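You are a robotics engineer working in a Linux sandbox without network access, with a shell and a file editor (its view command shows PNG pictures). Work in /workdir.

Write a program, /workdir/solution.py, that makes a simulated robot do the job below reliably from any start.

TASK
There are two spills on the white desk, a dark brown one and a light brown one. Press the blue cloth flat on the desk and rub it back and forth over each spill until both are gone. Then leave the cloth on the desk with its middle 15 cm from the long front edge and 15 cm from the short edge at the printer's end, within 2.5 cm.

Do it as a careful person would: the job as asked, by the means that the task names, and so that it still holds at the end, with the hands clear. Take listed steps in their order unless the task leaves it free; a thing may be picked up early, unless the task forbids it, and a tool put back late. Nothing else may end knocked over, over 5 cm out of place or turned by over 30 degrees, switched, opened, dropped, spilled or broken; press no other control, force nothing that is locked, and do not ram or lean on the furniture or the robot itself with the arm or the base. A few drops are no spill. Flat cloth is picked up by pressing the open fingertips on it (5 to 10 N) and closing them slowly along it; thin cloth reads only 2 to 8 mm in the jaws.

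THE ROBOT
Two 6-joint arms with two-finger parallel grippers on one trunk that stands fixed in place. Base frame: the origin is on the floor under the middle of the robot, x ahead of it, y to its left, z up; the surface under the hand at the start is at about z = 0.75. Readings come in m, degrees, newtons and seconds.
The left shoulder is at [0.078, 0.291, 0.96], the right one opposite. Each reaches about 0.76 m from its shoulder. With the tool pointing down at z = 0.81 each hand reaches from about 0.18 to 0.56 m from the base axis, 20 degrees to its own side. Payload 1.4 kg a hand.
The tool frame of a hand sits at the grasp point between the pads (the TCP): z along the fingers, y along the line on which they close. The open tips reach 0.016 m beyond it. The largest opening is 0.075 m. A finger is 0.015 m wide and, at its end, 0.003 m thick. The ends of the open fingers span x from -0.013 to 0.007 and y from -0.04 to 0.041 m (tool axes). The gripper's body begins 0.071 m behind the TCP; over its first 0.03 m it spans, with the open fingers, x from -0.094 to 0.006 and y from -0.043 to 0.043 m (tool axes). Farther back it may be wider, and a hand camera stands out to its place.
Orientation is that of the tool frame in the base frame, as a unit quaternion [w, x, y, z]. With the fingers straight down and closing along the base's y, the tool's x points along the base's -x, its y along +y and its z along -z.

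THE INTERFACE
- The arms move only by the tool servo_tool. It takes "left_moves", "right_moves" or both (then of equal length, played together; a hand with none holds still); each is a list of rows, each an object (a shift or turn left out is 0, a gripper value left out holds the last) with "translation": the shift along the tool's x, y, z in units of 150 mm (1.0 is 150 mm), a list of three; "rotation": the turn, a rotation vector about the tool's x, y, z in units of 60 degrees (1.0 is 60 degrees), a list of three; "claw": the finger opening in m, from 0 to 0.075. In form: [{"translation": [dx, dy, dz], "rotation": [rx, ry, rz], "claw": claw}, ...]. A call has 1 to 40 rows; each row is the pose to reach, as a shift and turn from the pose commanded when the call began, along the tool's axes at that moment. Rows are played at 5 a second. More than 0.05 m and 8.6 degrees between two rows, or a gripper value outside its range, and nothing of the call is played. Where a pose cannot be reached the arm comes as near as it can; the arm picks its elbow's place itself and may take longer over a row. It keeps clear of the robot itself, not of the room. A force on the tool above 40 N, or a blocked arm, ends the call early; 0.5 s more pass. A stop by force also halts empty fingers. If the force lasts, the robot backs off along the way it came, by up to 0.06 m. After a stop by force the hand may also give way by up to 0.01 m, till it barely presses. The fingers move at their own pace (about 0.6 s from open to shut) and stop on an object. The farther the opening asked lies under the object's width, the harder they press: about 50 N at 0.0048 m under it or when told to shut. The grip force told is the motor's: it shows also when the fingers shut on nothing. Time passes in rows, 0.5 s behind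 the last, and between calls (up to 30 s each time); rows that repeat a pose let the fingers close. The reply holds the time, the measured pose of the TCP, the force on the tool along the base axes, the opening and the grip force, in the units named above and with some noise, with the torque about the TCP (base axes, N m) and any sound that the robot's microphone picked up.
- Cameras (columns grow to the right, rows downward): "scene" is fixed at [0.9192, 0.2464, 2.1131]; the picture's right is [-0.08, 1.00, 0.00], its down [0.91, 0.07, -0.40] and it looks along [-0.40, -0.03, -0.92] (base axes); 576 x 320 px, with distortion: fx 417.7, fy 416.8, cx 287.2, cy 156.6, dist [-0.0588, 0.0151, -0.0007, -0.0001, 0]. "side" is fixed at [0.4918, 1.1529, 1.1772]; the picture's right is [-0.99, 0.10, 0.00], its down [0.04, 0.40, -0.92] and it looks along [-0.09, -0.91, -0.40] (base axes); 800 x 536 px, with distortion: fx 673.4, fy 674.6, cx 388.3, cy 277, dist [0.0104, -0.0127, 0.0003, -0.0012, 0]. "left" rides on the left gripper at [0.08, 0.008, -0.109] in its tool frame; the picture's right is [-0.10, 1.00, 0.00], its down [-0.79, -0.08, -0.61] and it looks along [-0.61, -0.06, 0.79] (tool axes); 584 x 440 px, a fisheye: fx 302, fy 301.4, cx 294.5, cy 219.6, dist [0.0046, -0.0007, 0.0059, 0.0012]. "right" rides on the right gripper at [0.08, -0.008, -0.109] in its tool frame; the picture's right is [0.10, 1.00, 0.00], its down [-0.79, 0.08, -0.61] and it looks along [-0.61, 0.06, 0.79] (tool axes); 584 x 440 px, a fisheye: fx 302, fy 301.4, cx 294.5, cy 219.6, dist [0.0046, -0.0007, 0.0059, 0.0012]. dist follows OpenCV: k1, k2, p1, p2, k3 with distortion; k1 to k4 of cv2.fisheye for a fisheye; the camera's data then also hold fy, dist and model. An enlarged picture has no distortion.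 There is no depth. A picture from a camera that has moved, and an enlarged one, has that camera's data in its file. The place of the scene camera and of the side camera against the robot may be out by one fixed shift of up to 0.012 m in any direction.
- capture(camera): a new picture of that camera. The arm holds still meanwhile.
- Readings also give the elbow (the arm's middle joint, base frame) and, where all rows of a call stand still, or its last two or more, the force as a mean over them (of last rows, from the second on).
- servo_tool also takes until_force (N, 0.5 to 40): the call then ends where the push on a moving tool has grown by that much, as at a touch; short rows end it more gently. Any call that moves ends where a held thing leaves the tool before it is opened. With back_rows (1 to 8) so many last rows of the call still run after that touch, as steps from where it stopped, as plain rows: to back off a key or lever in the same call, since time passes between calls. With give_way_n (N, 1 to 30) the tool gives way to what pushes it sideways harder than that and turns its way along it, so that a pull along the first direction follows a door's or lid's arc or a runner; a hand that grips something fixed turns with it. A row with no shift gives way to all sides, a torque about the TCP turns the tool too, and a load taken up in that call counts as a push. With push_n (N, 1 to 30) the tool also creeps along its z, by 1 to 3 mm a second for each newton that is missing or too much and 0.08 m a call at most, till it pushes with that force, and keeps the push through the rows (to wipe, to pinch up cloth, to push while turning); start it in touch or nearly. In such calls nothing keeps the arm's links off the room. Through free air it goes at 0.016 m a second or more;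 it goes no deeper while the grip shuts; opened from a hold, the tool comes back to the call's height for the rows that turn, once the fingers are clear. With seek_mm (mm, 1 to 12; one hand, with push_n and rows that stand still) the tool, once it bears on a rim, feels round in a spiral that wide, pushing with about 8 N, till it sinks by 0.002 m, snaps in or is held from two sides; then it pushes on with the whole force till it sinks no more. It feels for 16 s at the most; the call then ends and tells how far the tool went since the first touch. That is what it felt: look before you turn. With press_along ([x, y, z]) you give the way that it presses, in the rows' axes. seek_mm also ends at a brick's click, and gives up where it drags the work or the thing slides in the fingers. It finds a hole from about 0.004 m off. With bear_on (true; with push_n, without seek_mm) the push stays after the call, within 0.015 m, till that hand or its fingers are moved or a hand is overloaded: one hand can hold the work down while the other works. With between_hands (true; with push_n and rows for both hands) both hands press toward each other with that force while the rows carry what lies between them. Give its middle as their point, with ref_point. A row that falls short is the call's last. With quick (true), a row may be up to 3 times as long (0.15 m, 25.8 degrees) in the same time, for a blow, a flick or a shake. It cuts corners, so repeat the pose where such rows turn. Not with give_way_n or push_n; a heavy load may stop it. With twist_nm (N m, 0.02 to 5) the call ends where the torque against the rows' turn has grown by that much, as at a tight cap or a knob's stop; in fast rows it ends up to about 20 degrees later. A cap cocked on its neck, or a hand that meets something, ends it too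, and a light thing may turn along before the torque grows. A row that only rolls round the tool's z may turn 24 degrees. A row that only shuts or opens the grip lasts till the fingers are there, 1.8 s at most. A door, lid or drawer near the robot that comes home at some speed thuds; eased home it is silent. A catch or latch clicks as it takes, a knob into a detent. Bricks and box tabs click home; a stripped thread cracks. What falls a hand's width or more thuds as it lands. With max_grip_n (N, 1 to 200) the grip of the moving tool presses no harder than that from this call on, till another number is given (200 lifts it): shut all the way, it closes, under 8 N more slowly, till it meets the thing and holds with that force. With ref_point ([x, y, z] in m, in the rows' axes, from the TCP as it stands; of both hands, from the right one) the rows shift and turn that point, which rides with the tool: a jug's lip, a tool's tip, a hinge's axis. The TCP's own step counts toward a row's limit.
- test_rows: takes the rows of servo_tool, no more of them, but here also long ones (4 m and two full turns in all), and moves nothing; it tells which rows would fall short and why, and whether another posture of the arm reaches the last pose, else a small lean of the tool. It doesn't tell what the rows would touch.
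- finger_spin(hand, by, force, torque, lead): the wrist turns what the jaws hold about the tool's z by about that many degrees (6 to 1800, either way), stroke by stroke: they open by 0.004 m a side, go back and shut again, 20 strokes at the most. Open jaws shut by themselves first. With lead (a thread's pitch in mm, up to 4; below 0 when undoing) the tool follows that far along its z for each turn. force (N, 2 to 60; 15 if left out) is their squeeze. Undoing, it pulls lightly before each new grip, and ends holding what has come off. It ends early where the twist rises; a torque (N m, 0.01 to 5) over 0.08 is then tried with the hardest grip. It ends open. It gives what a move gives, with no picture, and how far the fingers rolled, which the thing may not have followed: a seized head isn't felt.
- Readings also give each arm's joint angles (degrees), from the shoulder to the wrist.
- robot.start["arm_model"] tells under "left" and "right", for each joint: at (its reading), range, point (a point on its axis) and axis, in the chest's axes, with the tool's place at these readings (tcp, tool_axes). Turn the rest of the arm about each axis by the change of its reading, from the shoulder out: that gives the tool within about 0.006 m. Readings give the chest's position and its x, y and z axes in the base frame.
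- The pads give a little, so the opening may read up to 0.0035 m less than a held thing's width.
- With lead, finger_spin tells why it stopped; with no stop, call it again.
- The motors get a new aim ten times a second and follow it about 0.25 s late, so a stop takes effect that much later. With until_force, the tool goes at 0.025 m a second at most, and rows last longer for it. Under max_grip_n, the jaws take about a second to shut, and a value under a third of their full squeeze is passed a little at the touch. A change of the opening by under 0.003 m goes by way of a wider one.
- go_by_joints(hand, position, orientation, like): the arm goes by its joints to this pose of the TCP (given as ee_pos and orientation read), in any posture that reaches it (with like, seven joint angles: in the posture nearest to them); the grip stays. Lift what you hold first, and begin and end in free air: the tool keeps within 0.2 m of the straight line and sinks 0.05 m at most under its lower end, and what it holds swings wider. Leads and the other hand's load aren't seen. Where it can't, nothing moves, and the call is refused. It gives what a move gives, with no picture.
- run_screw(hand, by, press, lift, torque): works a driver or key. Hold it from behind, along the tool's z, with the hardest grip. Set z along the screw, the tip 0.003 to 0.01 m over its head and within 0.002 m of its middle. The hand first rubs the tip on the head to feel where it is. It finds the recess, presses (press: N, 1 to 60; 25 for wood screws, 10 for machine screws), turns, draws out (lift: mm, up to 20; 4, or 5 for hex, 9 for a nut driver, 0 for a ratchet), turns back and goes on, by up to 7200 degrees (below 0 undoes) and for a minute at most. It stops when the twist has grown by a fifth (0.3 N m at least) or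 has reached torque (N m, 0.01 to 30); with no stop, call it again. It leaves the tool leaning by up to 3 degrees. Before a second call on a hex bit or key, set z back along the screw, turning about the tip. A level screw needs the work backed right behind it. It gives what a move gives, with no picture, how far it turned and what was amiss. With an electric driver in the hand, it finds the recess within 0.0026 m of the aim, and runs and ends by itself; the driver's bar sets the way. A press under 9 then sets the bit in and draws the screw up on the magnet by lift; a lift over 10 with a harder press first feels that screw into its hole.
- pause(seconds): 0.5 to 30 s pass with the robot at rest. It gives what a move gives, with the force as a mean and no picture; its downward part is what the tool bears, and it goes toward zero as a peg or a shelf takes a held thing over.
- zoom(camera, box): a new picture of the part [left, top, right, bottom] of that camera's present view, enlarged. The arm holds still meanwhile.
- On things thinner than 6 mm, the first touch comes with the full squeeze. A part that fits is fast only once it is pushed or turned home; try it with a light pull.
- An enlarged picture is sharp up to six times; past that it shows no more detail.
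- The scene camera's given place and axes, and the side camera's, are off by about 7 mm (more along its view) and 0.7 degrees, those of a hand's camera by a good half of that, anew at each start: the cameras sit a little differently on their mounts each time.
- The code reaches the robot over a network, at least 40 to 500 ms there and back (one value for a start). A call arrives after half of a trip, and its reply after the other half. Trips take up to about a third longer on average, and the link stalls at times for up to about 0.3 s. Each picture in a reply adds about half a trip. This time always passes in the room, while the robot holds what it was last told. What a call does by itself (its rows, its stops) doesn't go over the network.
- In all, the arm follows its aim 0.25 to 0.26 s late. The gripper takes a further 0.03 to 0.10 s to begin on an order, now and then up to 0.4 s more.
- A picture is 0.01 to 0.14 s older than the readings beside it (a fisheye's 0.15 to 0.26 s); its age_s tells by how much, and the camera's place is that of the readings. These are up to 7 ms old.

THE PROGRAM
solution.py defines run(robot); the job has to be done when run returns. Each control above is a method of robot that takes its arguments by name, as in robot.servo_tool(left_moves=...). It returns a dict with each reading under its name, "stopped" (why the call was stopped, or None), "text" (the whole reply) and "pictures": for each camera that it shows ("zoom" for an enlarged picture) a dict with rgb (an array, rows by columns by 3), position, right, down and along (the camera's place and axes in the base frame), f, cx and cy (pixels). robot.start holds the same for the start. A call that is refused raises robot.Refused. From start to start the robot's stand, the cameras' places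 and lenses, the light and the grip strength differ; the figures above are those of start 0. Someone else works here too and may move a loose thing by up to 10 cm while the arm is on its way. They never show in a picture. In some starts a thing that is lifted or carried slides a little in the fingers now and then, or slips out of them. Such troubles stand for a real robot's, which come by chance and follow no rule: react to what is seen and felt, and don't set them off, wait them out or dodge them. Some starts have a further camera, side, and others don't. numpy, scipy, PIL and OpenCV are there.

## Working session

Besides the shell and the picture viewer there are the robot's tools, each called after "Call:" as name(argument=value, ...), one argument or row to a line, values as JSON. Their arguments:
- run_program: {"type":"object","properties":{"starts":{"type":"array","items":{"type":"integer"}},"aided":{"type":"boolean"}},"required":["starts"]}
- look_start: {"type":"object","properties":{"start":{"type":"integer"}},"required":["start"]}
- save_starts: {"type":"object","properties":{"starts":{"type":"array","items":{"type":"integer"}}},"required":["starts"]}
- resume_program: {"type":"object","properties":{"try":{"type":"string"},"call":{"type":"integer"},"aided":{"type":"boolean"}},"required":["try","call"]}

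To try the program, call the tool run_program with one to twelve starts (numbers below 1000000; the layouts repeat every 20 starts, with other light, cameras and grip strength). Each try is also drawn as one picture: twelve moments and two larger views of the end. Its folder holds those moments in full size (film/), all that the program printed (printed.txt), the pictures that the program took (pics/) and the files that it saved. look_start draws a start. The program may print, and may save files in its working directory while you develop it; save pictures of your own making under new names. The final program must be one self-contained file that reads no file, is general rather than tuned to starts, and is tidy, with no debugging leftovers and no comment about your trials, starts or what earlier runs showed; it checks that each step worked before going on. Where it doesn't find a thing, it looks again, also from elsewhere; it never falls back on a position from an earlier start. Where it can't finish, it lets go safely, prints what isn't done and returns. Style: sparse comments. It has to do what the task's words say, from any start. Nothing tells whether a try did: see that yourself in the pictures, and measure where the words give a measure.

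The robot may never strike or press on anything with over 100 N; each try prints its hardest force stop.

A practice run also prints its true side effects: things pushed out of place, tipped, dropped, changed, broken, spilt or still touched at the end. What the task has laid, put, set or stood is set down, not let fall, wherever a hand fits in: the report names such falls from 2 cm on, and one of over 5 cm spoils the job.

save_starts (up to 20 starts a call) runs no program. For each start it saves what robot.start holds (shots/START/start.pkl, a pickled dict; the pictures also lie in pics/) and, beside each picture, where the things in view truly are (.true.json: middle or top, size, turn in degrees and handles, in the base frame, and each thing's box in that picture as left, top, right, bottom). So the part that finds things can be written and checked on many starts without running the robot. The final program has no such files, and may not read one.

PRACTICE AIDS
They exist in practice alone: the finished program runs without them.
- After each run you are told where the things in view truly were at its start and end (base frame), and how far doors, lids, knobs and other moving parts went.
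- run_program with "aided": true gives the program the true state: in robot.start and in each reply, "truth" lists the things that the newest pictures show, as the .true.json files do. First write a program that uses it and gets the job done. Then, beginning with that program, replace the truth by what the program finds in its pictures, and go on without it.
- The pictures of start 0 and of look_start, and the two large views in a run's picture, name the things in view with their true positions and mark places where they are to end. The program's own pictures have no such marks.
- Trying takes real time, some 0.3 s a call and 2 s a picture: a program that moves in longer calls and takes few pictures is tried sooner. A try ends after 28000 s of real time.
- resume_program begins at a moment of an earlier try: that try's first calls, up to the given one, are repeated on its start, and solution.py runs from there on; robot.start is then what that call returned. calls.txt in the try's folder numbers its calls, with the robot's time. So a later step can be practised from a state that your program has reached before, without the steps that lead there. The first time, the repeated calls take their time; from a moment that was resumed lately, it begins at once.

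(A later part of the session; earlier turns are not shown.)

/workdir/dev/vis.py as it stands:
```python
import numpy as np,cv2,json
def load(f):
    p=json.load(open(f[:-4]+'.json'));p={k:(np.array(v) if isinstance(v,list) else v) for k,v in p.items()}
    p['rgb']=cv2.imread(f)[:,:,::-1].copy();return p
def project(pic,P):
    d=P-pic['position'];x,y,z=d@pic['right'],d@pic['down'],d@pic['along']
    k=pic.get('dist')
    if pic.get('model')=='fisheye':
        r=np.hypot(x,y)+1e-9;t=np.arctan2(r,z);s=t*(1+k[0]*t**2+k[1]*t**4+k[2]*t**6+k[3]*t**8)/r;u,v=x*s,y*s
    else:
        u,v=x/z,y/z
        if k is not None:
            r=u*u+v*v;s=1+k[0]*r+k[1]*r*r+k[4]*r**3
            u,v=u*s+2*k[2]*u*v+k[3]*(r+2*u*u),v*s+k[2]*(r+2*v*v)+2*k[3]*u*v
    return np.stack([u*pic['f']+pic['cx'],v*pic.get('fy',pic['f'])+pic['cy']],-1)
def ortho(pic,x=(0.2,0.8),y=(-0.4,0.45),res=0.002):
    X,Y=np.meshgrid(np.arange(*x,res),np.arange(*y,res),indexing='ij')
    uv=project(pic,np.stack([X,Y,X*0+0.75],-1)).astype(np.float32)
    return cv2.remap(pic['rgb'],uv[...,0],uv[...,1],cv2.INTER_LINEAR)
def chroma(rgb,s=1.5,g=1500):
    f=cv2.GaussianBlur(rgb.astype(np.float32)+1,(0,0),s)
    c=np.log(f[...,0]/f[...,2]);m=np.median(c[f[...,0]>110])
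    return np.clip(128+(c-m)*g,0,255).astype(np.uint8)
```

Call:
run_program(
  starts=[211,212,213,214,215,216,217,218,219,220,222,224],
)

```text
start 211: the program ran to its end; ended at 217 s after 90 calls; force stops 0; side effects: none; picture: runs/014_start211/film.png
truly, at the start (base frame, m): cleaning cloth middle [0.638, -0.122, 0.751], its own corners [[0.549, -0.05, 0.751], [0.566, -0.207, 0.751], [0.723, -0.192, 0.751], [0.706, -0.036, 0.751]], 100% lying open; desk right end top [0.47, 0.18, 0.75], turned -90.0 degrees; spray bottle trigger middle [0.664, -0.269, 0.975], turned to -0.0 degrees (shut 0.0, open 20.0); rubber stamp middle [0.615, 0.195, 0.789], turned -85.0 degrees; spray bottle middle [0.7, -0.275, 0.885], turned -10.0 degrees; index card middle [0.588, 0.325, 0.751], turned -87.0 degrees; ink pad middle [0.698, 0.162, 0.758], turned -90.0 degrees; hole punch lever middle [0.69, 0.306, 0.808], turned to -0.0 degrees (shut 0.0, open 16.0)
truly, at the end (base frame, m): cleaning cloth middle [0.424, -0.165, 0.752], its own corners [[0.385, -0.066, 0.751], [0.325, -0.185, 0.751], [0.456, -0.265, 0.751], [0.511, -0.12, 0.751]], 89% lying open; desk right end top [0.47, 0.18, 0.75], turned -90.0 degrees; stapler arm middle [0.62, 0.469, 0.791], turned to -0.0 degrees (shut 0.0, open 9.0); index card middle [0.588, 0.325, 0.751], turned -87.0 degrees; stapler middle [0.62, 0.47, 0.766], turned -76.0 degrees; spray bottle trigger middle [0.664, -0.269, 0.975], turned to -0.0 degrees (shut 0.0, open 20.0)
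truly, parts that move: spray bottle trigger turns from 0 (shut) to 20 (open) degrees: -0 at the start, -0 to -0 on the way, -0 at the end; hole punch lever turns from 0 (shut) to 16 (open) degrees: -0 at the start, -0 to -0 on the way, -0 at the end; stapler arm turns from 0 (shut) to 9 (open) degrees: -0 at the start, -0 to -0 on the way, -0 at the end; ink pad lid turns from 0 (shut) to 180 (open) degrees: 180 at the start, 180 to 180 on the way, 180 at the end; printer toner door turns from 0 (shut) to 88 (open) degrees: -0 at the start, -0 to -0 on the way, -0 at the end; top drawer unit drawer slides from 0 (shut) to 455 (open) mm: 0 at the start, 0 to 0 on the way, 0 at the end; printer power button slides from 0 (shut) to 2 (open) mm: -0 at the start, -0 to -0 on the way, -0 at the end; printer paper drawer slides from 0 (shut) to 320 (open) mm: 0 at the start, 0 to 0 on the way, 0 at the end
No trace is left where the cloth wiped.
The cloth's middle lies 6 mm from its place.

start 212: the program ran to its end; ended at 185 s after 86 calls; force stops 0; side effects: none; picture: runs/014_start212/film.png
truly, at the start (base frame, m): cleaning cloth middle [0.638, -0.072, 0.751], its own corners [[0.549, 0.0, 0.751], [0.566, -0.157, 0.751], [0.723, -0.142, 0.751], [0.706, 0.014, 0.751]], 100% lying open; desk right end top [0.47, 0.23, 0.75], turned -90.0 degrees; rubber stamp middle [0.615, 0.245, 0.789], turned -85.0 degrees; spray bottle trigger middle [0.664, -0.219, 0.975], turned to -0.0 degrees (shut 0.0, open 20.0); index card middle [0.588, 0.375, 0.751], turned -87.0 degrees
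truly, at the end (base frame, m): cleaning cloth middle [0.431, -0.121, 0.751], its own corners [[0.36, -0.146, 0.751], [0.442, -0.232, 0.751], [0.532, -0.108, 0.751], [0.414, -0.012, 0.751]], 93% lying open; desk right end top [0.47, 0.23, 0.75], turned -90.0 degrees; index card middle [0.588, 0.375, 0.751], turned -87.0 degrees; stapler arm middle [0.62, 0.519, 0.791], turned to -0.0 degrees (shut 0.0, open 9.0); stapler middle [0.62, 0.52, 0.766], turned -76.0 degrees; rubber stamp middle [0.615, 0.245, 0.789], turned -85.0 degrees
truly, parts that move: spray bottle trigger turns from 0 (shut) to 20 (open) degrees: -0 at the start, -0 to -0 on the way, -0 at the end; stapler arm turns from 0 (shut) to 9 (open) degrees: -0 at the start, -0 to -0 on the way, -0 at the end; hole punch lever turns from 0 (shut) to 16 (open) degrees: -0 at the start, -0 to -0 on the way, -0 at the end; ink pad lid turns from 0 (shut) to 180 (open) degrees: 180 at the start, 180 to 180 on the way, 180 at the end; printer toner door turns from 0 (shut) to 88 (open) degrees: -0 at the start, -0 to -0 on the way, -0 at the end; top drawer unit drawer slides from 0 (shut) to 455 (open) mm: 0 at the start, 0 to 0 on the way, 0 at the end; printer power button slides from 0 (shut) to 2 (open) mm: -0 at the start, -0 to -0 on the way, -0 at the end; printer paper drawer slides from 0 (shut) to 320 (open) mm: 0 at the start, 0 to 0 on the way, 0 at the end
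No trace is left where the cloth wiped.
The cloth's middle lies 5 mm from its place.

start 213: the program ran to its end; ended at 188 s after 91 calls; force stops 0; side effects: none; picture: runs/014_start213/film.png
truly, at the start (base frame, m): cleaning cloth middle [0.688, -0.122, 0.751], its own corners [[0.599, -0.05, 0.751], [0.616, -0.207, 0.751], [0.773, -0.192, 0.751], [0.756, -0.036, 0.751]], 100% lying open; desk right end top [0.52, 0.18, 0.75], turned -90.0 degrees; rubber stamp middle [0.665, 0.195, 0.789], turned -85.0 degrees; spray bottle trigger middle [0.714, -0.269, 0.975], turned to -0.0 degrees (shut 0.0, open 20.0); index card middle [0.638, 0.325, 0.751], turned -87.0 degrees; spray bottle middle [0.75, -0.275, 0.885], turned -10.0 degrees; ink pad middle [0.748, 0.162, 0.758], turned -90.0 degrees; hole punch lever middle [0.74, 0.306, 0.808], turned to -0.0 degrees (shut 0.0, open 16.0)
truly, at the end (base frame, m): cleaning cloth middle [0.47, -0.169, 0.751], its own corners [[0.464, -0.056, 0.751], [0.364, -0.164, 0.751], [0.471, -0.278, 0.751], [0.573, -0.16, 0.751]], 99% lying open; desk right end top [0.52, 0.18, 0.75], turned -90.0 degrees; stapler arm middle [0.67, 0.468, 0.791], turned to -0.0 degrees (shut 0.0, open 9.0); index card middle [0.638, 0.325, 0.751], turned -87.0 degrees
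truly, parts that move: spray bottle trigger turns from 0 (shut) to 20 (open) degrees: -0 at the start, -0 to -0 on the way, -0 at the end; hole punch lever turns from 0 (shut) to 16 (open) degrees: -0 at the start, -0 to -0 on the way, -0 at the end; stapler arm turns from 0 (shut) to 9 (open) degrees: -0 at the start, -0 to -0 on the way, -0 at the end; printer toner door turns from 0 (shut) to 88 (open) degrees: -0 at the start, -0 to -0 on the way, -0 at the end; top drawer unit drawer slides from 0 (shut) to 455 (open) mm: 0 at the start, 0 to 0 on the way, 0 at the end; ink pad lid turns from 0 (shut) to 180 (open) degrees: 180 at the start, 180 to 180 on the way, 180 at the end; printer power button slides from 0 (shut) to 2 (open) mm: -0 at the start, -0 to -0 on the way, -0 at the end; printer paper drawer slides from 0 (shut) to 320 (open) mm: 0 at the start, 0 to 0 on the way, 0 at the end
No trace is left where the cloth wiped.
The cloth's middle lies 8 mm from its place.

start 214: the program ran to its end; ended at 173 s after 86 calls; force stops 0; side effects: none; picture: runs/014_start214/film.png
truly, at the start (base frame, m): cleaning cloth middle [0.638, -0.122, 0.751], its own corners [[0.549, -0.05, 0.751], [0.566, -0.207, 0.751], [0.723, -0.192, 0.751], [0.706, -0.036, 0.751]], 100% lying open; desk right end top [0.47, 0.18, 0.75], turned -90.0 degrees; rubber stamp middle [0.615, 0.195, 0.789], turned -85.0 degrees; spray bottle trigger middle [0.664, -0.269, 0.975], turned to -0.0 degrees (shut 0.0, open 20.0); index card middle [0.588, 0.325, 0.751], turned -87.0 degrees; spray bottle middle [0.7, -0.275, 0.885], turned -10.0 degrees
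truly, at the end (base frame, m): cleaning cloth middle [0.422, -0.166, 0.752], its own corners [[0.355, -0.104, 0.751], [0.378, -0.259, 0.751], [0.518, -0.196, 0.751], [0.433, -0.067, 0.751]], 82% lying open; desk right end top [0.47, 0.18, 0.75], turned -90.0 degrees; stapler arm middle [0.62, 0.469, 0.791], turned to -0.0 degrees (shut 0.0, open 9.0); index card middle [0.588, 0.325, 0.751], turned -87.0 degrees; stapler middle [0.62, 0.47, 0.766], turned -76.0 degrees; spray bottle trigger middle [0.664, -0.269, 0.975], turned to -0.0 degrees (shut 0.0, open 20.0)
truly, parts that move: spray bottle trigger turns from 0 (shut) to 20 (open) degrees: -0 at the start, -0 to -0 on the way, -0 at the end; stapler arm turns from 0 (shut) to 9 (open) degrees: -0 at the start, -0 to -0 on the way, -0 at the end; hole punch lever turns from 0 (shut) to 16 (open) degrees: -0 at the start, -0 to -0 on the way, -0 at the end; ink pad lid turns from 0 (shut) to 180 (open) degrees: 180 at the start, 180 to 180 on the way, 180 at the end; printer toner door turns from 0 (shut) to 88 (open) degrees: -0 at the start, -0 to -0 on the way, -0 at the end; top drawer unit drawer slides from 0 (shut) to 455 (open) mm: 0 at the start, 0 to 0 on the way, 0 at the end; printer power button slides from 0 (shut) to 2 (open) mm: -0 at the start, -0 to -0 on the way, -0 at the end; printer paper drawer slides from 0 (shut) to 320 (open) mm: 0 at the start, 0 to 0 on the way, 0 at the end
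No trace is left where the cloth wiped.
The cloth's middle lies 2 mm from its place.

start 215: the program ran to its end; ended at 184 s after 94 calls; force stops 0; side effects: none; picture: runs/014_start215/film.png
truly, at the start (base frame, m): cleaning cloth middle [0.688, -0.122, 0.751], its own corners [[0.599, -0.05, 0.751], [0.616, -0.207, 0.751], [0.773, -0.192, 0.751], [0.756, -0.036, 0.751]], 100% lying open; desk right end top [0.52, 0.18, 0.75], turned -90.0 degrees; rubber stamp middle [0.665, 0.195, 0.789], turned -85.0 degrees; index card middle [0.638, 0.325, 0.751], turned -87.0 degrees; spray bottle trigger middle [0.714, -0.269, 0.975], turned to -0.0 degrees (shut 0.0, open 20.0); ink pad middle [0.748, 0.162, 0.758], turned -90.0 degrees; hole punch lever middle [0.74, 0.306, 0.808], turned to -0.0 degrees (shut 0.0, open 16.0); spray bottle middle [0.75, -0.275, 0.885], turned -10.0 degrees; hole punch middle [0.75, 0.305, 0.769], turned -98.0 degrees
truly, at the end (base frame, m): cleaning cloth middle [0.478, -0.161, 0.752], its own corners [[0.402, -0.101, 0.751], [0.427, -0.256, 0.751], [0.57, -0.2, 0.751], [0.499, -0.061, 0.751]], 88% lying open; desk right end top [0.52, 0.18, 0.75], turned -90.0 degrees; stapler arm middle [0.67, 0.468, 0.791], turned to -0.0 degrees (shut 0.0, open 9.0); index card middle [0.638, 0.325, 0.751], turned -87.0 degrees
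truly, parts that move: spray bottle trigger turns from 0 (shut) to 20 (open) degrees: -0 at the start, -0 to -0 on the way, -0 at the end; hole punch lever turns from 0 (shut) to 16 (open) degrees: -0 at the start, -0 to -0 on the way, -0 at the end; stapler arm turns from 0 (shut) to 9 (open) degrees: -0 at the start, -0 to -0 on the way, -0 at the end; printer toner door turns from 0 (shut) to 88 (open) degrees: -0 at the start, -0 to -0 on the way, -0 at the end; top drawer unit drawer slides from 0 (shut) to 455 (open) mm: 0 at the start, 0 to 0 on the way, 0 at the end; ink pad lid turns from 0 (shut) to 180 (open) degrees: 180 at the start, 180 to 180 on the way, 180 at the end; printer power button slides from 0 (shut) to 2 (open) mm: -0 at the start, -0 to -0 on the way, -0 at the end; printer paper drawer slides from 0 (shut) to 320 (open) mm: 0 at the start, 0 to 0 on the way, 0 at the end
No trace is left where the cloth wiped.
The cloth's middle lies 7 mm from its place.

start 216: the program ran to its end; ended at 193 s after 91 calls; force stops 0; side effects: none; picture: runs/014_start216/film.png
truly, at the start (base frame, m): cleaning cloth middle [0.638, -0.122, 0.751], its own corners [[0.549, -0.05, 0.751], [0.566, -0.207, 0.751], [0.723, -0.192, 0.751], [0.706, -0.036, 0.751]], 100% lying open; desk right end top [0.47, 0.18, 0.75], turned -90.0 degrees; spray bottle trigger middle [0.664, -0.269, 0.975], turned to -0.0 degrees (shut 0.0, open 20.0); spray bottle middle [0.7, -0.275, 0.885], turned -10.0 degrees; rubber stamp middle [0.615, 0.195, 0.789], turned -85.0 degrees; index card middle [0.588, 0.325, 0.751], turned -87.0 degrees
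truly, at the end (base frame, m): cleaning cloth middle [0.423, -0.166, 0.751], its own corners [[0.439, -0.058, 0.751], [0.323, -0.131, 0.751], [0.394, -0.269, 0.751], [0.526, -0.187, 0.751]], 96% lying open; desk right end top [0.47, 0.18, 0.75], turned -90.0 degrees; stapler arm middle [0.62, 0.469, 0.791], turned to -0.0 degrees (shut 0.0, open 9.0); index card middle [0.588, 0.325, 0.751], turned -87.0 degrees; stapler middle [0.62, 0.47, 0.766], turned -76.0 degrees; spray bottle trigger middle [0.664, -0.269, 0.975], turned to -0.0 degrees (shut 0.0, open 20.0)
truly, parts that move: spray bottle trigger turns from 0 (shut) to 20 (open) degrees: -0 at the start, -0 to -0 on the way, -0 at the end; stapler arm turns from 0 (shut) to 9 (open) degrees: -0 at the start, -0 to -0 on the way, -0 at the end; hole punch lever turns from 0 (shut) to 16 (open) degrees: -0 at the start, -0 to -0 on the way, -0 at the end; ink pad lid turns from 0 (shut) to 180 (open) degrees: 180 at the start, 180 to 180 on the way, 180 at the end; printer toner door turns from 0 (shut) to 88 (open) degrees: -0 at the start, -0 to -0 on the way, -0 at the end; printer power button slides from 0 (shut) to 2 (open) mm: -0 at the start, -0 to -0 on the way, -0 at the end; printer paper drawer slides from 0 (shut) to 320 (open) mm: 0 at the start, 0 to 0 on the way, 0 at the end; printer test page button slides from 0 (shut) to 2 (open) mm: -0 at the start, -0 to -0 on the way, -0 at the end
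No trace is left where the cloth wiped.
The cloth's middle lies 7 mm from its place.

start 217: the program ran to its end; ended at 194 s after 89 calls; force stops 0; side effects: none; picture: runs/014_start217/film.png
truly, at the start (base frame, m): cleaning cloth middle [0.638, -0.122, 0.751], its own corners [[0.549, -0.05, 0.751], [0.566, -0.207, 0.751], [0.723, -0.192, 0.751], [0.706, -0.036, 0.751]], 100% lying open; desk right end top [0.47, 0.18, 0.75], turned -90.0 degrees; spray bottle trigger middle [0.664, -0.269, 0.975], turned to -0.0 degrees (shut 0.0, open 20.0); spray bottle middle [0.7, -0.275, 0.885], turned -10.0 degrees; rubber stamp middle [0.615, 0.195, 0.789], turned -85.0 degrees; index card middle [0.588, 0.325, 0.751], turned -87.0 degrees
truly, at the end (base frame, m): cleaning cloth middle [0.431, -0.163, 0.752], its own corners [[0.505, -0.108, 0.751], [0.412, -0.058, 0.751], [0.334, -0.192, 0.751], [0.472, -0.261, 0.751]], 88% lying open; desk right end top [0.47, 0.18, 0.75], turned -90.0 degrees; stapler arm middle [0.62, 0.469, 0.791], turned to -0.0 degrees (shut 0.0, open 9.0); index card middle [0.588, 0.325, 0.751], turned -87.0 degrees; stapler middle [0.62, 0.47, 0.766], turned -76.0 degrees; spray bottle trigger middle [0.664, -0.269, 0.975], turned to -0.0 degrees (shut 0.0, open 20.0)
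truly, parts that move: spray bottle trigger turns from 0 (shut) to 20 (open) degrees: -0 at the start, -0 to -0 on the way, -0 at the end; stapler arm turns from 0 (shut) to 9 (open) degrees: -0 at the start, -0 to -0 on the way, -0 at the end; hole punch lever turns from 0 (shut) to 16 (open) degrees: -0 at the start, -0 to -0 on the way, -0 at the end; ink pad lid turns from 0 (shut) to 180 (open) degrees: 180 at the start, 180 to 180 on the way, 180 at the end; printer toner door turns from 0 (shut) to 88 (open) degrees: -0 at the start, -0 to -0 on the way, -0 at the end; top drawer unit drawer slides from 0 (shut) to 455 (open) mm: 0 at the start, 0 to 0 on the way, 0 at the end; printer power button slides from 0 (shut) to 2 (open) mm: -0 at the start, -0 to -0 on the way, -0 at the end; printer paper drawer slides from 0 (shut) to 320 (open) mm: 0 at the start, 0 to 0 on the way, 0 at the end
No trace is left where the cloth wiped.
The cloth's middle lies 7 mm from its place.

start 218: the program ran to its end; ended at 171 s after 81 calls; force stops 0; side effects: none; picture: runs/014_start218/film.png
truly, at the start (base frame, m): cleaning cloth middle [0.638, -0.122, 0.751], its own corners [[0.549, -0.05, 0.751], [0.566, -0.207, 0.751], [0.723, -0.192, 0.751], [0.706, -0.036, 0.751]], 100% lying open; desk right end top [0.47, 0.18, 0.75], turned -90.0 degrees; spray bottle trigger middle [0.664, -0.269, 0.975], turned to -0.0 degrees (shut 0.0, open 20.0); rubber stamp middle [0.615, 0.195, 0.789], turned -85.0 degrees; spray bottle middle [0.7, -0.275, 0.885], turned -10.0 degrees; index card middle [0.588, 0.325, 0.751], turned -87.0 degrees; ink pad middle [0.698, 0.162, 0.758], turned -90.0 degrees; hole punch lever middle [0.69, 0.306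, 0.808], turned to -0.0 degrees (shut 0.0, open 16.0)
truly, at the end (base frame, m): cleaning cloth middle [0.426, -0.166, 0.752], its own corners [[0.412, -0.065, 0.751], [0.337, -0.203, 0.751], [0.48, -0.251, 0.751], [0.471, -0.096, 0.751]], 76% lying open; desk right end top [0.47, 0.18, 0.75], turned -90.0 degrees; stapler arm middle [0.62, 0.469, 0.791], turned to -0.0 degrees (shut 0.0, open 9.0); index card middle [0.588, 0.325, 0.751], turned -87.0 degrees; stapler middle [0.62, 0.47, 0.766], turned -76.0 degrees; spray bottle trigger middle [0.664, -0.269, 0.975], turned to -0.0 degrees (shut 0.0, open 20.0)
truly, parts that move: spray bottle trigger turns from 0 (shut) to 20 (open) degrees: -0 at the start, -0 to -0 on the way, -0 at the end; hole punch lever turns from 0 (shut) to 16 (open) degrees: -0 at the start, -0 to -0 on the way, -0 at the end; stapler arm turns from 0 (shut) to 9 (open) degrees: -0 at the start, -0 to -0 on the way, -0 at the end; ink pad lid turns from 0 (shut) to 180 (open) degrees: 180 at the start, 180 to 180 on the way, 180 at the end; printer toner door turns from 0 (shut) to 88 (open) degrees: -0 at the start, -0 to -0 on the way, -0 at the end; top drawer unit drawer slides from 0 (shut) to 455 (open) mm: 0 at the start, 0 to 0 on the way, 0 at the end; printer power button slides from 0 (shut) to 2 (open) mm: -0 at the start, -0 to -0 on the way, -0 at the end; printer paper drawer slides from 0 (shut) to 320 (open) mm: 0 at the start, 0 to 0 on the way, 0 at the end
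No trace is left where the cloth wiped.
The cloth's middle lies 5 mm from its place.

start 219: the program ran to its end; ended at 177 s after 89 calls; force stops 0; side effects: none; picture: runs/014_start219/film.png
truly, at the start (base frame, m): cleaning cloth middle [0.638, -0.122, 0.751], its own corners [[0.549, -0.05, 0.751], [0.566, -0.207, 0.751], [0.723, -0.192, 0.751], [0.706, -0.036, 0.751]], 100% lying open; desk right end top [0.47, 0.18, 0.75], turned -90.0 degrees; spray bottle trigger middle [0.664, -0.269, 0.975], turned to -0.0 degrees (shut 0.0, open 20.0); rubber stamp middle [0.615, 0.195, 0.789], turned -85.0 degrees; spray bottle middle [0.7, -0.275, 0.885], turned -10.0 degrees; index card middle [0.588, 0.325, 0.751], turned -87.0 degrees; ink pad middle [0.698, 0.162, 0.758], turned -90.0 degrees
truly, at the end (base frame, m): cleaning cloth middle [0.43, -0.168, 0.752], its own corners [[0.445, -0.061, 0.751], [0.354, -0.115, 0.751], [0.394, -0.267, 0.751], [0.524, -0.187, 0.751]], 85% lying open; desk right end top [0.47, 0.18, 0.75], turned -90.0 degrees; stapler arm middle [0.62, 0.469, 0.791], turned to -0.0 degrees (shut 0.0, open 9.0); index card middle [0.588, 0.325, 0.751], turned -87.0 degrees; stapler middle [0.62, 0.47, 0.766], turned -76.0 degrees; spray bottle trigger middle [0.664, -0.269, 0.975], turned to -0.0 degrees (shut 0.0, open 20.0)
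truly, parts that move: spray bottle trigger turns from 0 (shut) to 20 (open) degrees: -0 at the start, -0 to -0 on the way, -0 at the end; stapler arm turns from 0 (shut) to 9 (open) degrees: -0 at the start, -0 to -0 on the way, -0 at the end; hole punch lever turns from 0 (shut) to 16 (open) degrees: -0 at the start, -0 to -0 on the way, -0 at the end; ink pad lid turns from 0 (shut) to 180 (open) degrees: 180 at the start, 180 to 180 on the way, 180 at the end; printer toner door turns from 0 (shut) to 88 (open) degrees: -0 at the start, -0 to -0 on the way, -0 at the end; top drawer unit drawer slides from 0 (shut) to 455 (open) mm: 0 at the start, 0 to 0 on the way, 0 at the end; printer power button slides from 0 (shut) to 2 (open) mm: -0 at the start, -0 to -0 on the way, -0 at the end; printer paper drawer slides from 0 (shut) to 320 (open) mm: 0 at the start, 0 to 0 on the way, 0 at the end
No trace is left where the cloth wiped.
The cloth's middle lies 4 mm from its place.

start 220: the program ran to its end; ended at 285 s after 128 calls; force stops 0; side effects: none; picture: runs/014_start220/film.png
truly, at the start (base frame, m): cleaning cloth middle [0.638, -0.072, 0.751], its own corners [[0.549, 0.0, 0.751], [0.566, -0.157, 0.751], [0.723, -0.142, 0.751], [0.706, 0.014, 0.751]], 100% lying open; desk right end top [0.47, 0.23, 0.75], turned -90.0 degrees; rubber stamp middle [0.615, 0.245, 0.789], turned -85.0 degrees; index card middle [0.588, 0.375, 0.751], turned -87.0 degrees; spray bottle trigger middle [0.664, -0.219, 0.975], turned to -0.0 degrees (shut 0.0, open 20.0); hole punch lever middle [0.69, 0.356, 0.808], turned to -0.0 degrees (shut 0.0, open 16.0); ink pad middle [0.698, 0.212, 0.758], turned -90.0 degrees; spray bottle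 middle [0.7, -0.225, 0.885], turned -10.0 degrees; hole punch middle [0.7, 0.355, 0.769], turned -98.0 degrees; stapler arm middle [0.62, 0.519, 0.791], turned to -0.0 degrees (shut 0.0, open 9.0); stapler middle [0.62, 0.52, 0.766], turned -76.0 degrees
truly, at the end (base frame, m): cleaning cloth middle [0.427, -0.108, 0.752], its own corners [[0.413, -0.007, 0.751], [0.351, -0.061, 0.751], [0.4, -0.209, 0.751], [0.515, -0.112, 0.751]], 77% lying open; desk right end top [0.47, 0.23, 0.75], turned -90.0 degrees; index card middle [0.588, 0.375, 0.751], turned -87.0 degrees; stapler arm middle [0.62, 0.519, 0.791], turned to -0.0 degrees (shut 0.0, open 9.0); stapler middle [0.62, 0.52, 0.766], turned -76.0 degrees; rubber stamp middle [0.615, 0.245, 0.789], turned -85.0 degrees
truly, parts that move: spray bottle trigger turns from 0 (shut) to 20 (open) degrees: -0 at the start, -0 to -0 on the way, -0 at the end; hole punch lever turns from 0 (shut) to 16 (open) degrees: -0 at the start, -0 to -0 on the way, -0 at the end; stapler arm turns from 0 (shut) to 9 (open) degrees: -0 at the start, -0 to -0 on the way, -0 at the end; printer toner door turns from 0 (shut) to 88 (open) degrees: -0 at the start, -0 to -0 on the way, -0 at the end; ink pad lid turns from 0 (shut) to 180 (open) degrees: 180 at the start, 180 to 180 on the way, 180 at the end; top drawer unit drawer slides from 0 (shut) to 455 (open) mm: 0 at the start, 0 to 0 on the way, 0 at the end; printer power button slides from 0 (shut) to 2 (open) mm: -0 at the start, -0 to -0 on the way, -0 at the end; printer paper drawer slides from 0 (shut) to 320 (open) mm: 0 at the start, 0 to 0 on the way, 0 at the end
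No trace is left where the cloth wiped.
The cloth's middle lies 5 mm from its place.

start 222: the program ran to its end; ended at 162 s after 81 calls; force stops 0; side effects: none; picture: runs/014_start222/film.png
truly, at the start (base frame, m): cleaning cloth middle [0.638, -0.122, 0.751], its own corners [[0.549, -0.05, 0.751], [0.566, -0.207, 0.751], [0.723, -0.192, 0.751], [0.706, -0.036, 0.751]], 100% lying open; desk right end top [0.47, 0.18, 0.75], turned -90.0 degrees; rubber stamp middle [0.615, 0.195, 0.789], turned -85.0 degrees; index card middle [0.588, 0.325, 0.751], turned -87.0 degrees; ink pad middle [0.698, 0.162, 0.758], turned -90.0 degrees; hole punch lever middle [0.69, 0.306, 0.808], turned to -0.0 degrees (shut 0.0, open 16.0); spray bottle trigger middle [0.664, -0.269, 0.975], turned to -0.0 degrees (shut 0.0, open 20.0); hole punch middle [0.7, 0.305, 0.769], turned -98.0 degrees; ink pad lid middle [0.772, 0.162, 0.753], turned to 180.0 degrees (shut 0.0, open 180.0); stapler arm middle [0.62, 0.469, 0.791], turned to -0.0 degrees (shut 0.0, open 9.0); stapler middle [0.62, 0.47, 0.766], turned -76.0 degrees
truly, at the end (base frame, m): cleaning cloth middle [0.429, -0.161, 0.751], its own corners [[0.341, -0.112, 0.751], [0.386, -0.262, 0.751], [0.526, -0.196, 0.751], [0.455, -0.057, 0.751]], 95% lying open; desk right end top [0.47, 0.18, 0.75], turned -90.0 degrees; stapler arm middle [0.62, 0.469, 0.791], turned to -0.0 degrees (shut 0.0, open 9.0); index card middle [0.586, 0.33, 0.751], turned -91.0 degrees; stapler middle [0.62, 0.47, 0.766], turned -76.0 degrees; spray bottle trigger middle [0.664, -0.269, 0.975], turned to -0.0 degrees (shut 0.0, open 20.0)
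truly, parts that move: hole punch lever turns from 0 (shut) to 16 (open) degrees: -0 at the start, -0 to -0 on the way, -0 at the end; spray bottle trigger turns from 0 (shut) to 20 (open) degrees: -0 at the start, -0 to -0 on the way, -0 at the end; ink pad lid turns from 0 (shut) to 180 (open) degrees: 180 at the start, 180 to 180 on the way, 180 at the end; stapler arm turns from 0 (shut) to 9 (open) degrees: -0 at the start, -0 to -0 on the way, -0 at the end; printer toner door turns from 0 (shut) to 88 (open) degrees: -0 at the start, -0 to -0 on the way, -0 at the end; top drawer unit drawer slides from 0 (shut) to 455 (open) mm: 0 at the start, 0 to 0 on the way, 0 at the end; printer power button slides from 0 (shut) to 2 (open) mm: -0 at the start, -0 to -0 on the way, -0 at the end; printer paper drawer slides from 0 (shut) to 320 (open) mm: 0 at the start, 0 to 0 on the way, 0 at the end
No trace is left where the cloth wiped.
The cloth's middle lies 7 mm from its place.

start 224: the program ran to its end; ended at 208 s after 94 calls; force stops 0; side effects: none; picture: runs/014_start224/film.png
truly, at the start (base frame, m): cleaning cloth middle [0.688, -0.122, 0.751], its own corners [[0.599, -0.05, 0.751], [0.616, -0.207, 0.751], [0.773, -0.192, 0.751], [0.756, -0.036, 0.751]], 100% lying open; desk right end top [0.52, 0.18, 0.75], turned -90.0 degrees; rubber stamp middle [0.665, 0.195, 0.789], turned -85.0 degrees; index card middle [0.638, 0.325, 0.751], turned -87.0 degrees; spray bottle trigger middle [0.714, -0.269, 0.975], turned to -0.0 degrees (shut 0.0, open 20.0); ink pad middle [0.748, 0.162, 0.758], turned -90.0 degrees; hole punch lever middle [0.74, 0.306, 0.808], turned to -0.0 degrees (shut 0.0, open 16.0); spray bottle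 middle [0.75, -0.275, 0.885], turned -10.0 degrees; hole punch middle [0.75, 0.305, 0.769], turned -98.0 degrees
truly, at the end (base frame, m): cleaning cloth middle [0.481, -0.167, 0.751], its own corners [[0.461, -0.065, 0.751], [0.392, -0.14, 0.751], [0.473, -0.273, 0.751], [0.574, -0.158, 0.751]], 85% lying open; desk right end top [0.52, 0.18, 0.75], turned -90.0 degrees; stapler arm middle [0.67, 0.468, 0.791], turned to -0.0 degrees (shut 0.0, open 9.0); index card middle [0.638, 0.325, 0.751], turned -87.0 degrees
truly, parts that move: spray bottle trigger turns from 0 (shut) to 20 (open) degrees: -0 at the start, -0 to -0 on the way, -0 at the end; hole punch lever turns from 0 (shut) to 16 (open) degrees: -0 at the start, -0 to -0 on the way, -0 at the end; stapler arm turns from 0 (shut) to 9 (open) degrees: -0 at the start, -0 to -0 on the way, -0 at the end; printer toner door turns from 0 (shut) to 88 (open) degrees: -0 at the start, -0 to -0 on the way, -0 at the end; ink pad lid turns from 0 (shut) to 180 (open) degrees: 180 at the start, 180 to 180 on the way, 180 at the end; top drawer unit drawer slides from 0 (shut) to 455 (open) mm: 0 at the start, 0 to 0 on the way, 0 at the end; printer power button slides from 0 (shut) to 2 (open) mm: -0 at the start, -0 to -0 on the way, -0 at the end; printer paper drawer slides from 0 (shut) to 320 (open) mm: 0 at the start, 0 to 0 on the way, 0 at the end
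No trace is left where the cloth wiped.
The cloth's middle lies 3 mm from its place.
```

```bash
cd /workdir && ls runs | tail -15 && python3 dev/chk.py runs/014_* && python3 -c "
import cv2, numpy as np
m=cv2.imread('m.png'); print(m.shape)
h=m.shape[0]//2
cv2.imwrite('m_a.png',m[:h]); cv2.imwrite('m_b.png',m[h:])
"; wc -l solution.py; cat dev/chk.py
```

```text
013_start109
013_start110
013_start115
014_start211
014_start212
014_start213
014_start214
014_start215
014_start216
014_start217
014_start218
014_start219
014_start220
014_start222
014_start224
014_start211 099_left.png 101_left.png | 014_start212 103_left.png 105_left.png | 014_start213 098_left.png 100_left.png | 014_start214 102_left.png 104_left.png | 014_start215 112_left.png 114_left.png | 014_start216 099_left.png 101_left.png | 014_start217 106_left.png 108_left.png | 014_start218 096_left.png 098_left.png | 014_start219 094_left.png 096_left.png | 014_start220 152_left.png 154_left.png | 014_start222 095_left.png 097_left.png | 014_start224 103_left.png 105_left.png | (1800, 971, 3)
590 solution.py
import sys,glob;sys.path.insert(0,'/workdir/dev')
from vis import *
rows=[]
for r in sys.argv[1:]:
    L=[f for f in sorted(glob.glob(r+'/pics/*t.png')) if 0.99<json.load(open(f[:-4]+'.json'))['position'][2]<1.05];print(r[5:],*[f.split('/')[-1] for f in L[-2:]],end=' | ');S=sorted(glob.glob(r+'/pics/*_scene.png'))
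    X=(0.30,0.60);t=[]
    t.append(ortho(load(S[1]),X,(-0.36,0.34),0.002));t.append(ortho(load(S[-1]),X,(-0.36,0.34),0.002))
    ps=sorted([load(f) for f in L[-2:]],key=lambda p:p['position'][1])
    for p,y in zip(ps,[(-0.08,0.16),(0.10,0.40)]):
        o=ortho(p,X,y,0.002);t.append(np.dstack([chroma(o,1,1500)]*3))
    row=np.hstack([a[:150] for a in t]).copy();cv2.putText(row,r.split('/')[1],(4,14),0,0.45,(255,255,0),1);rows.append(row)
cv2.imwrite('/workdir/m.png',np.vstack(rows)[:,:,::-1])
```

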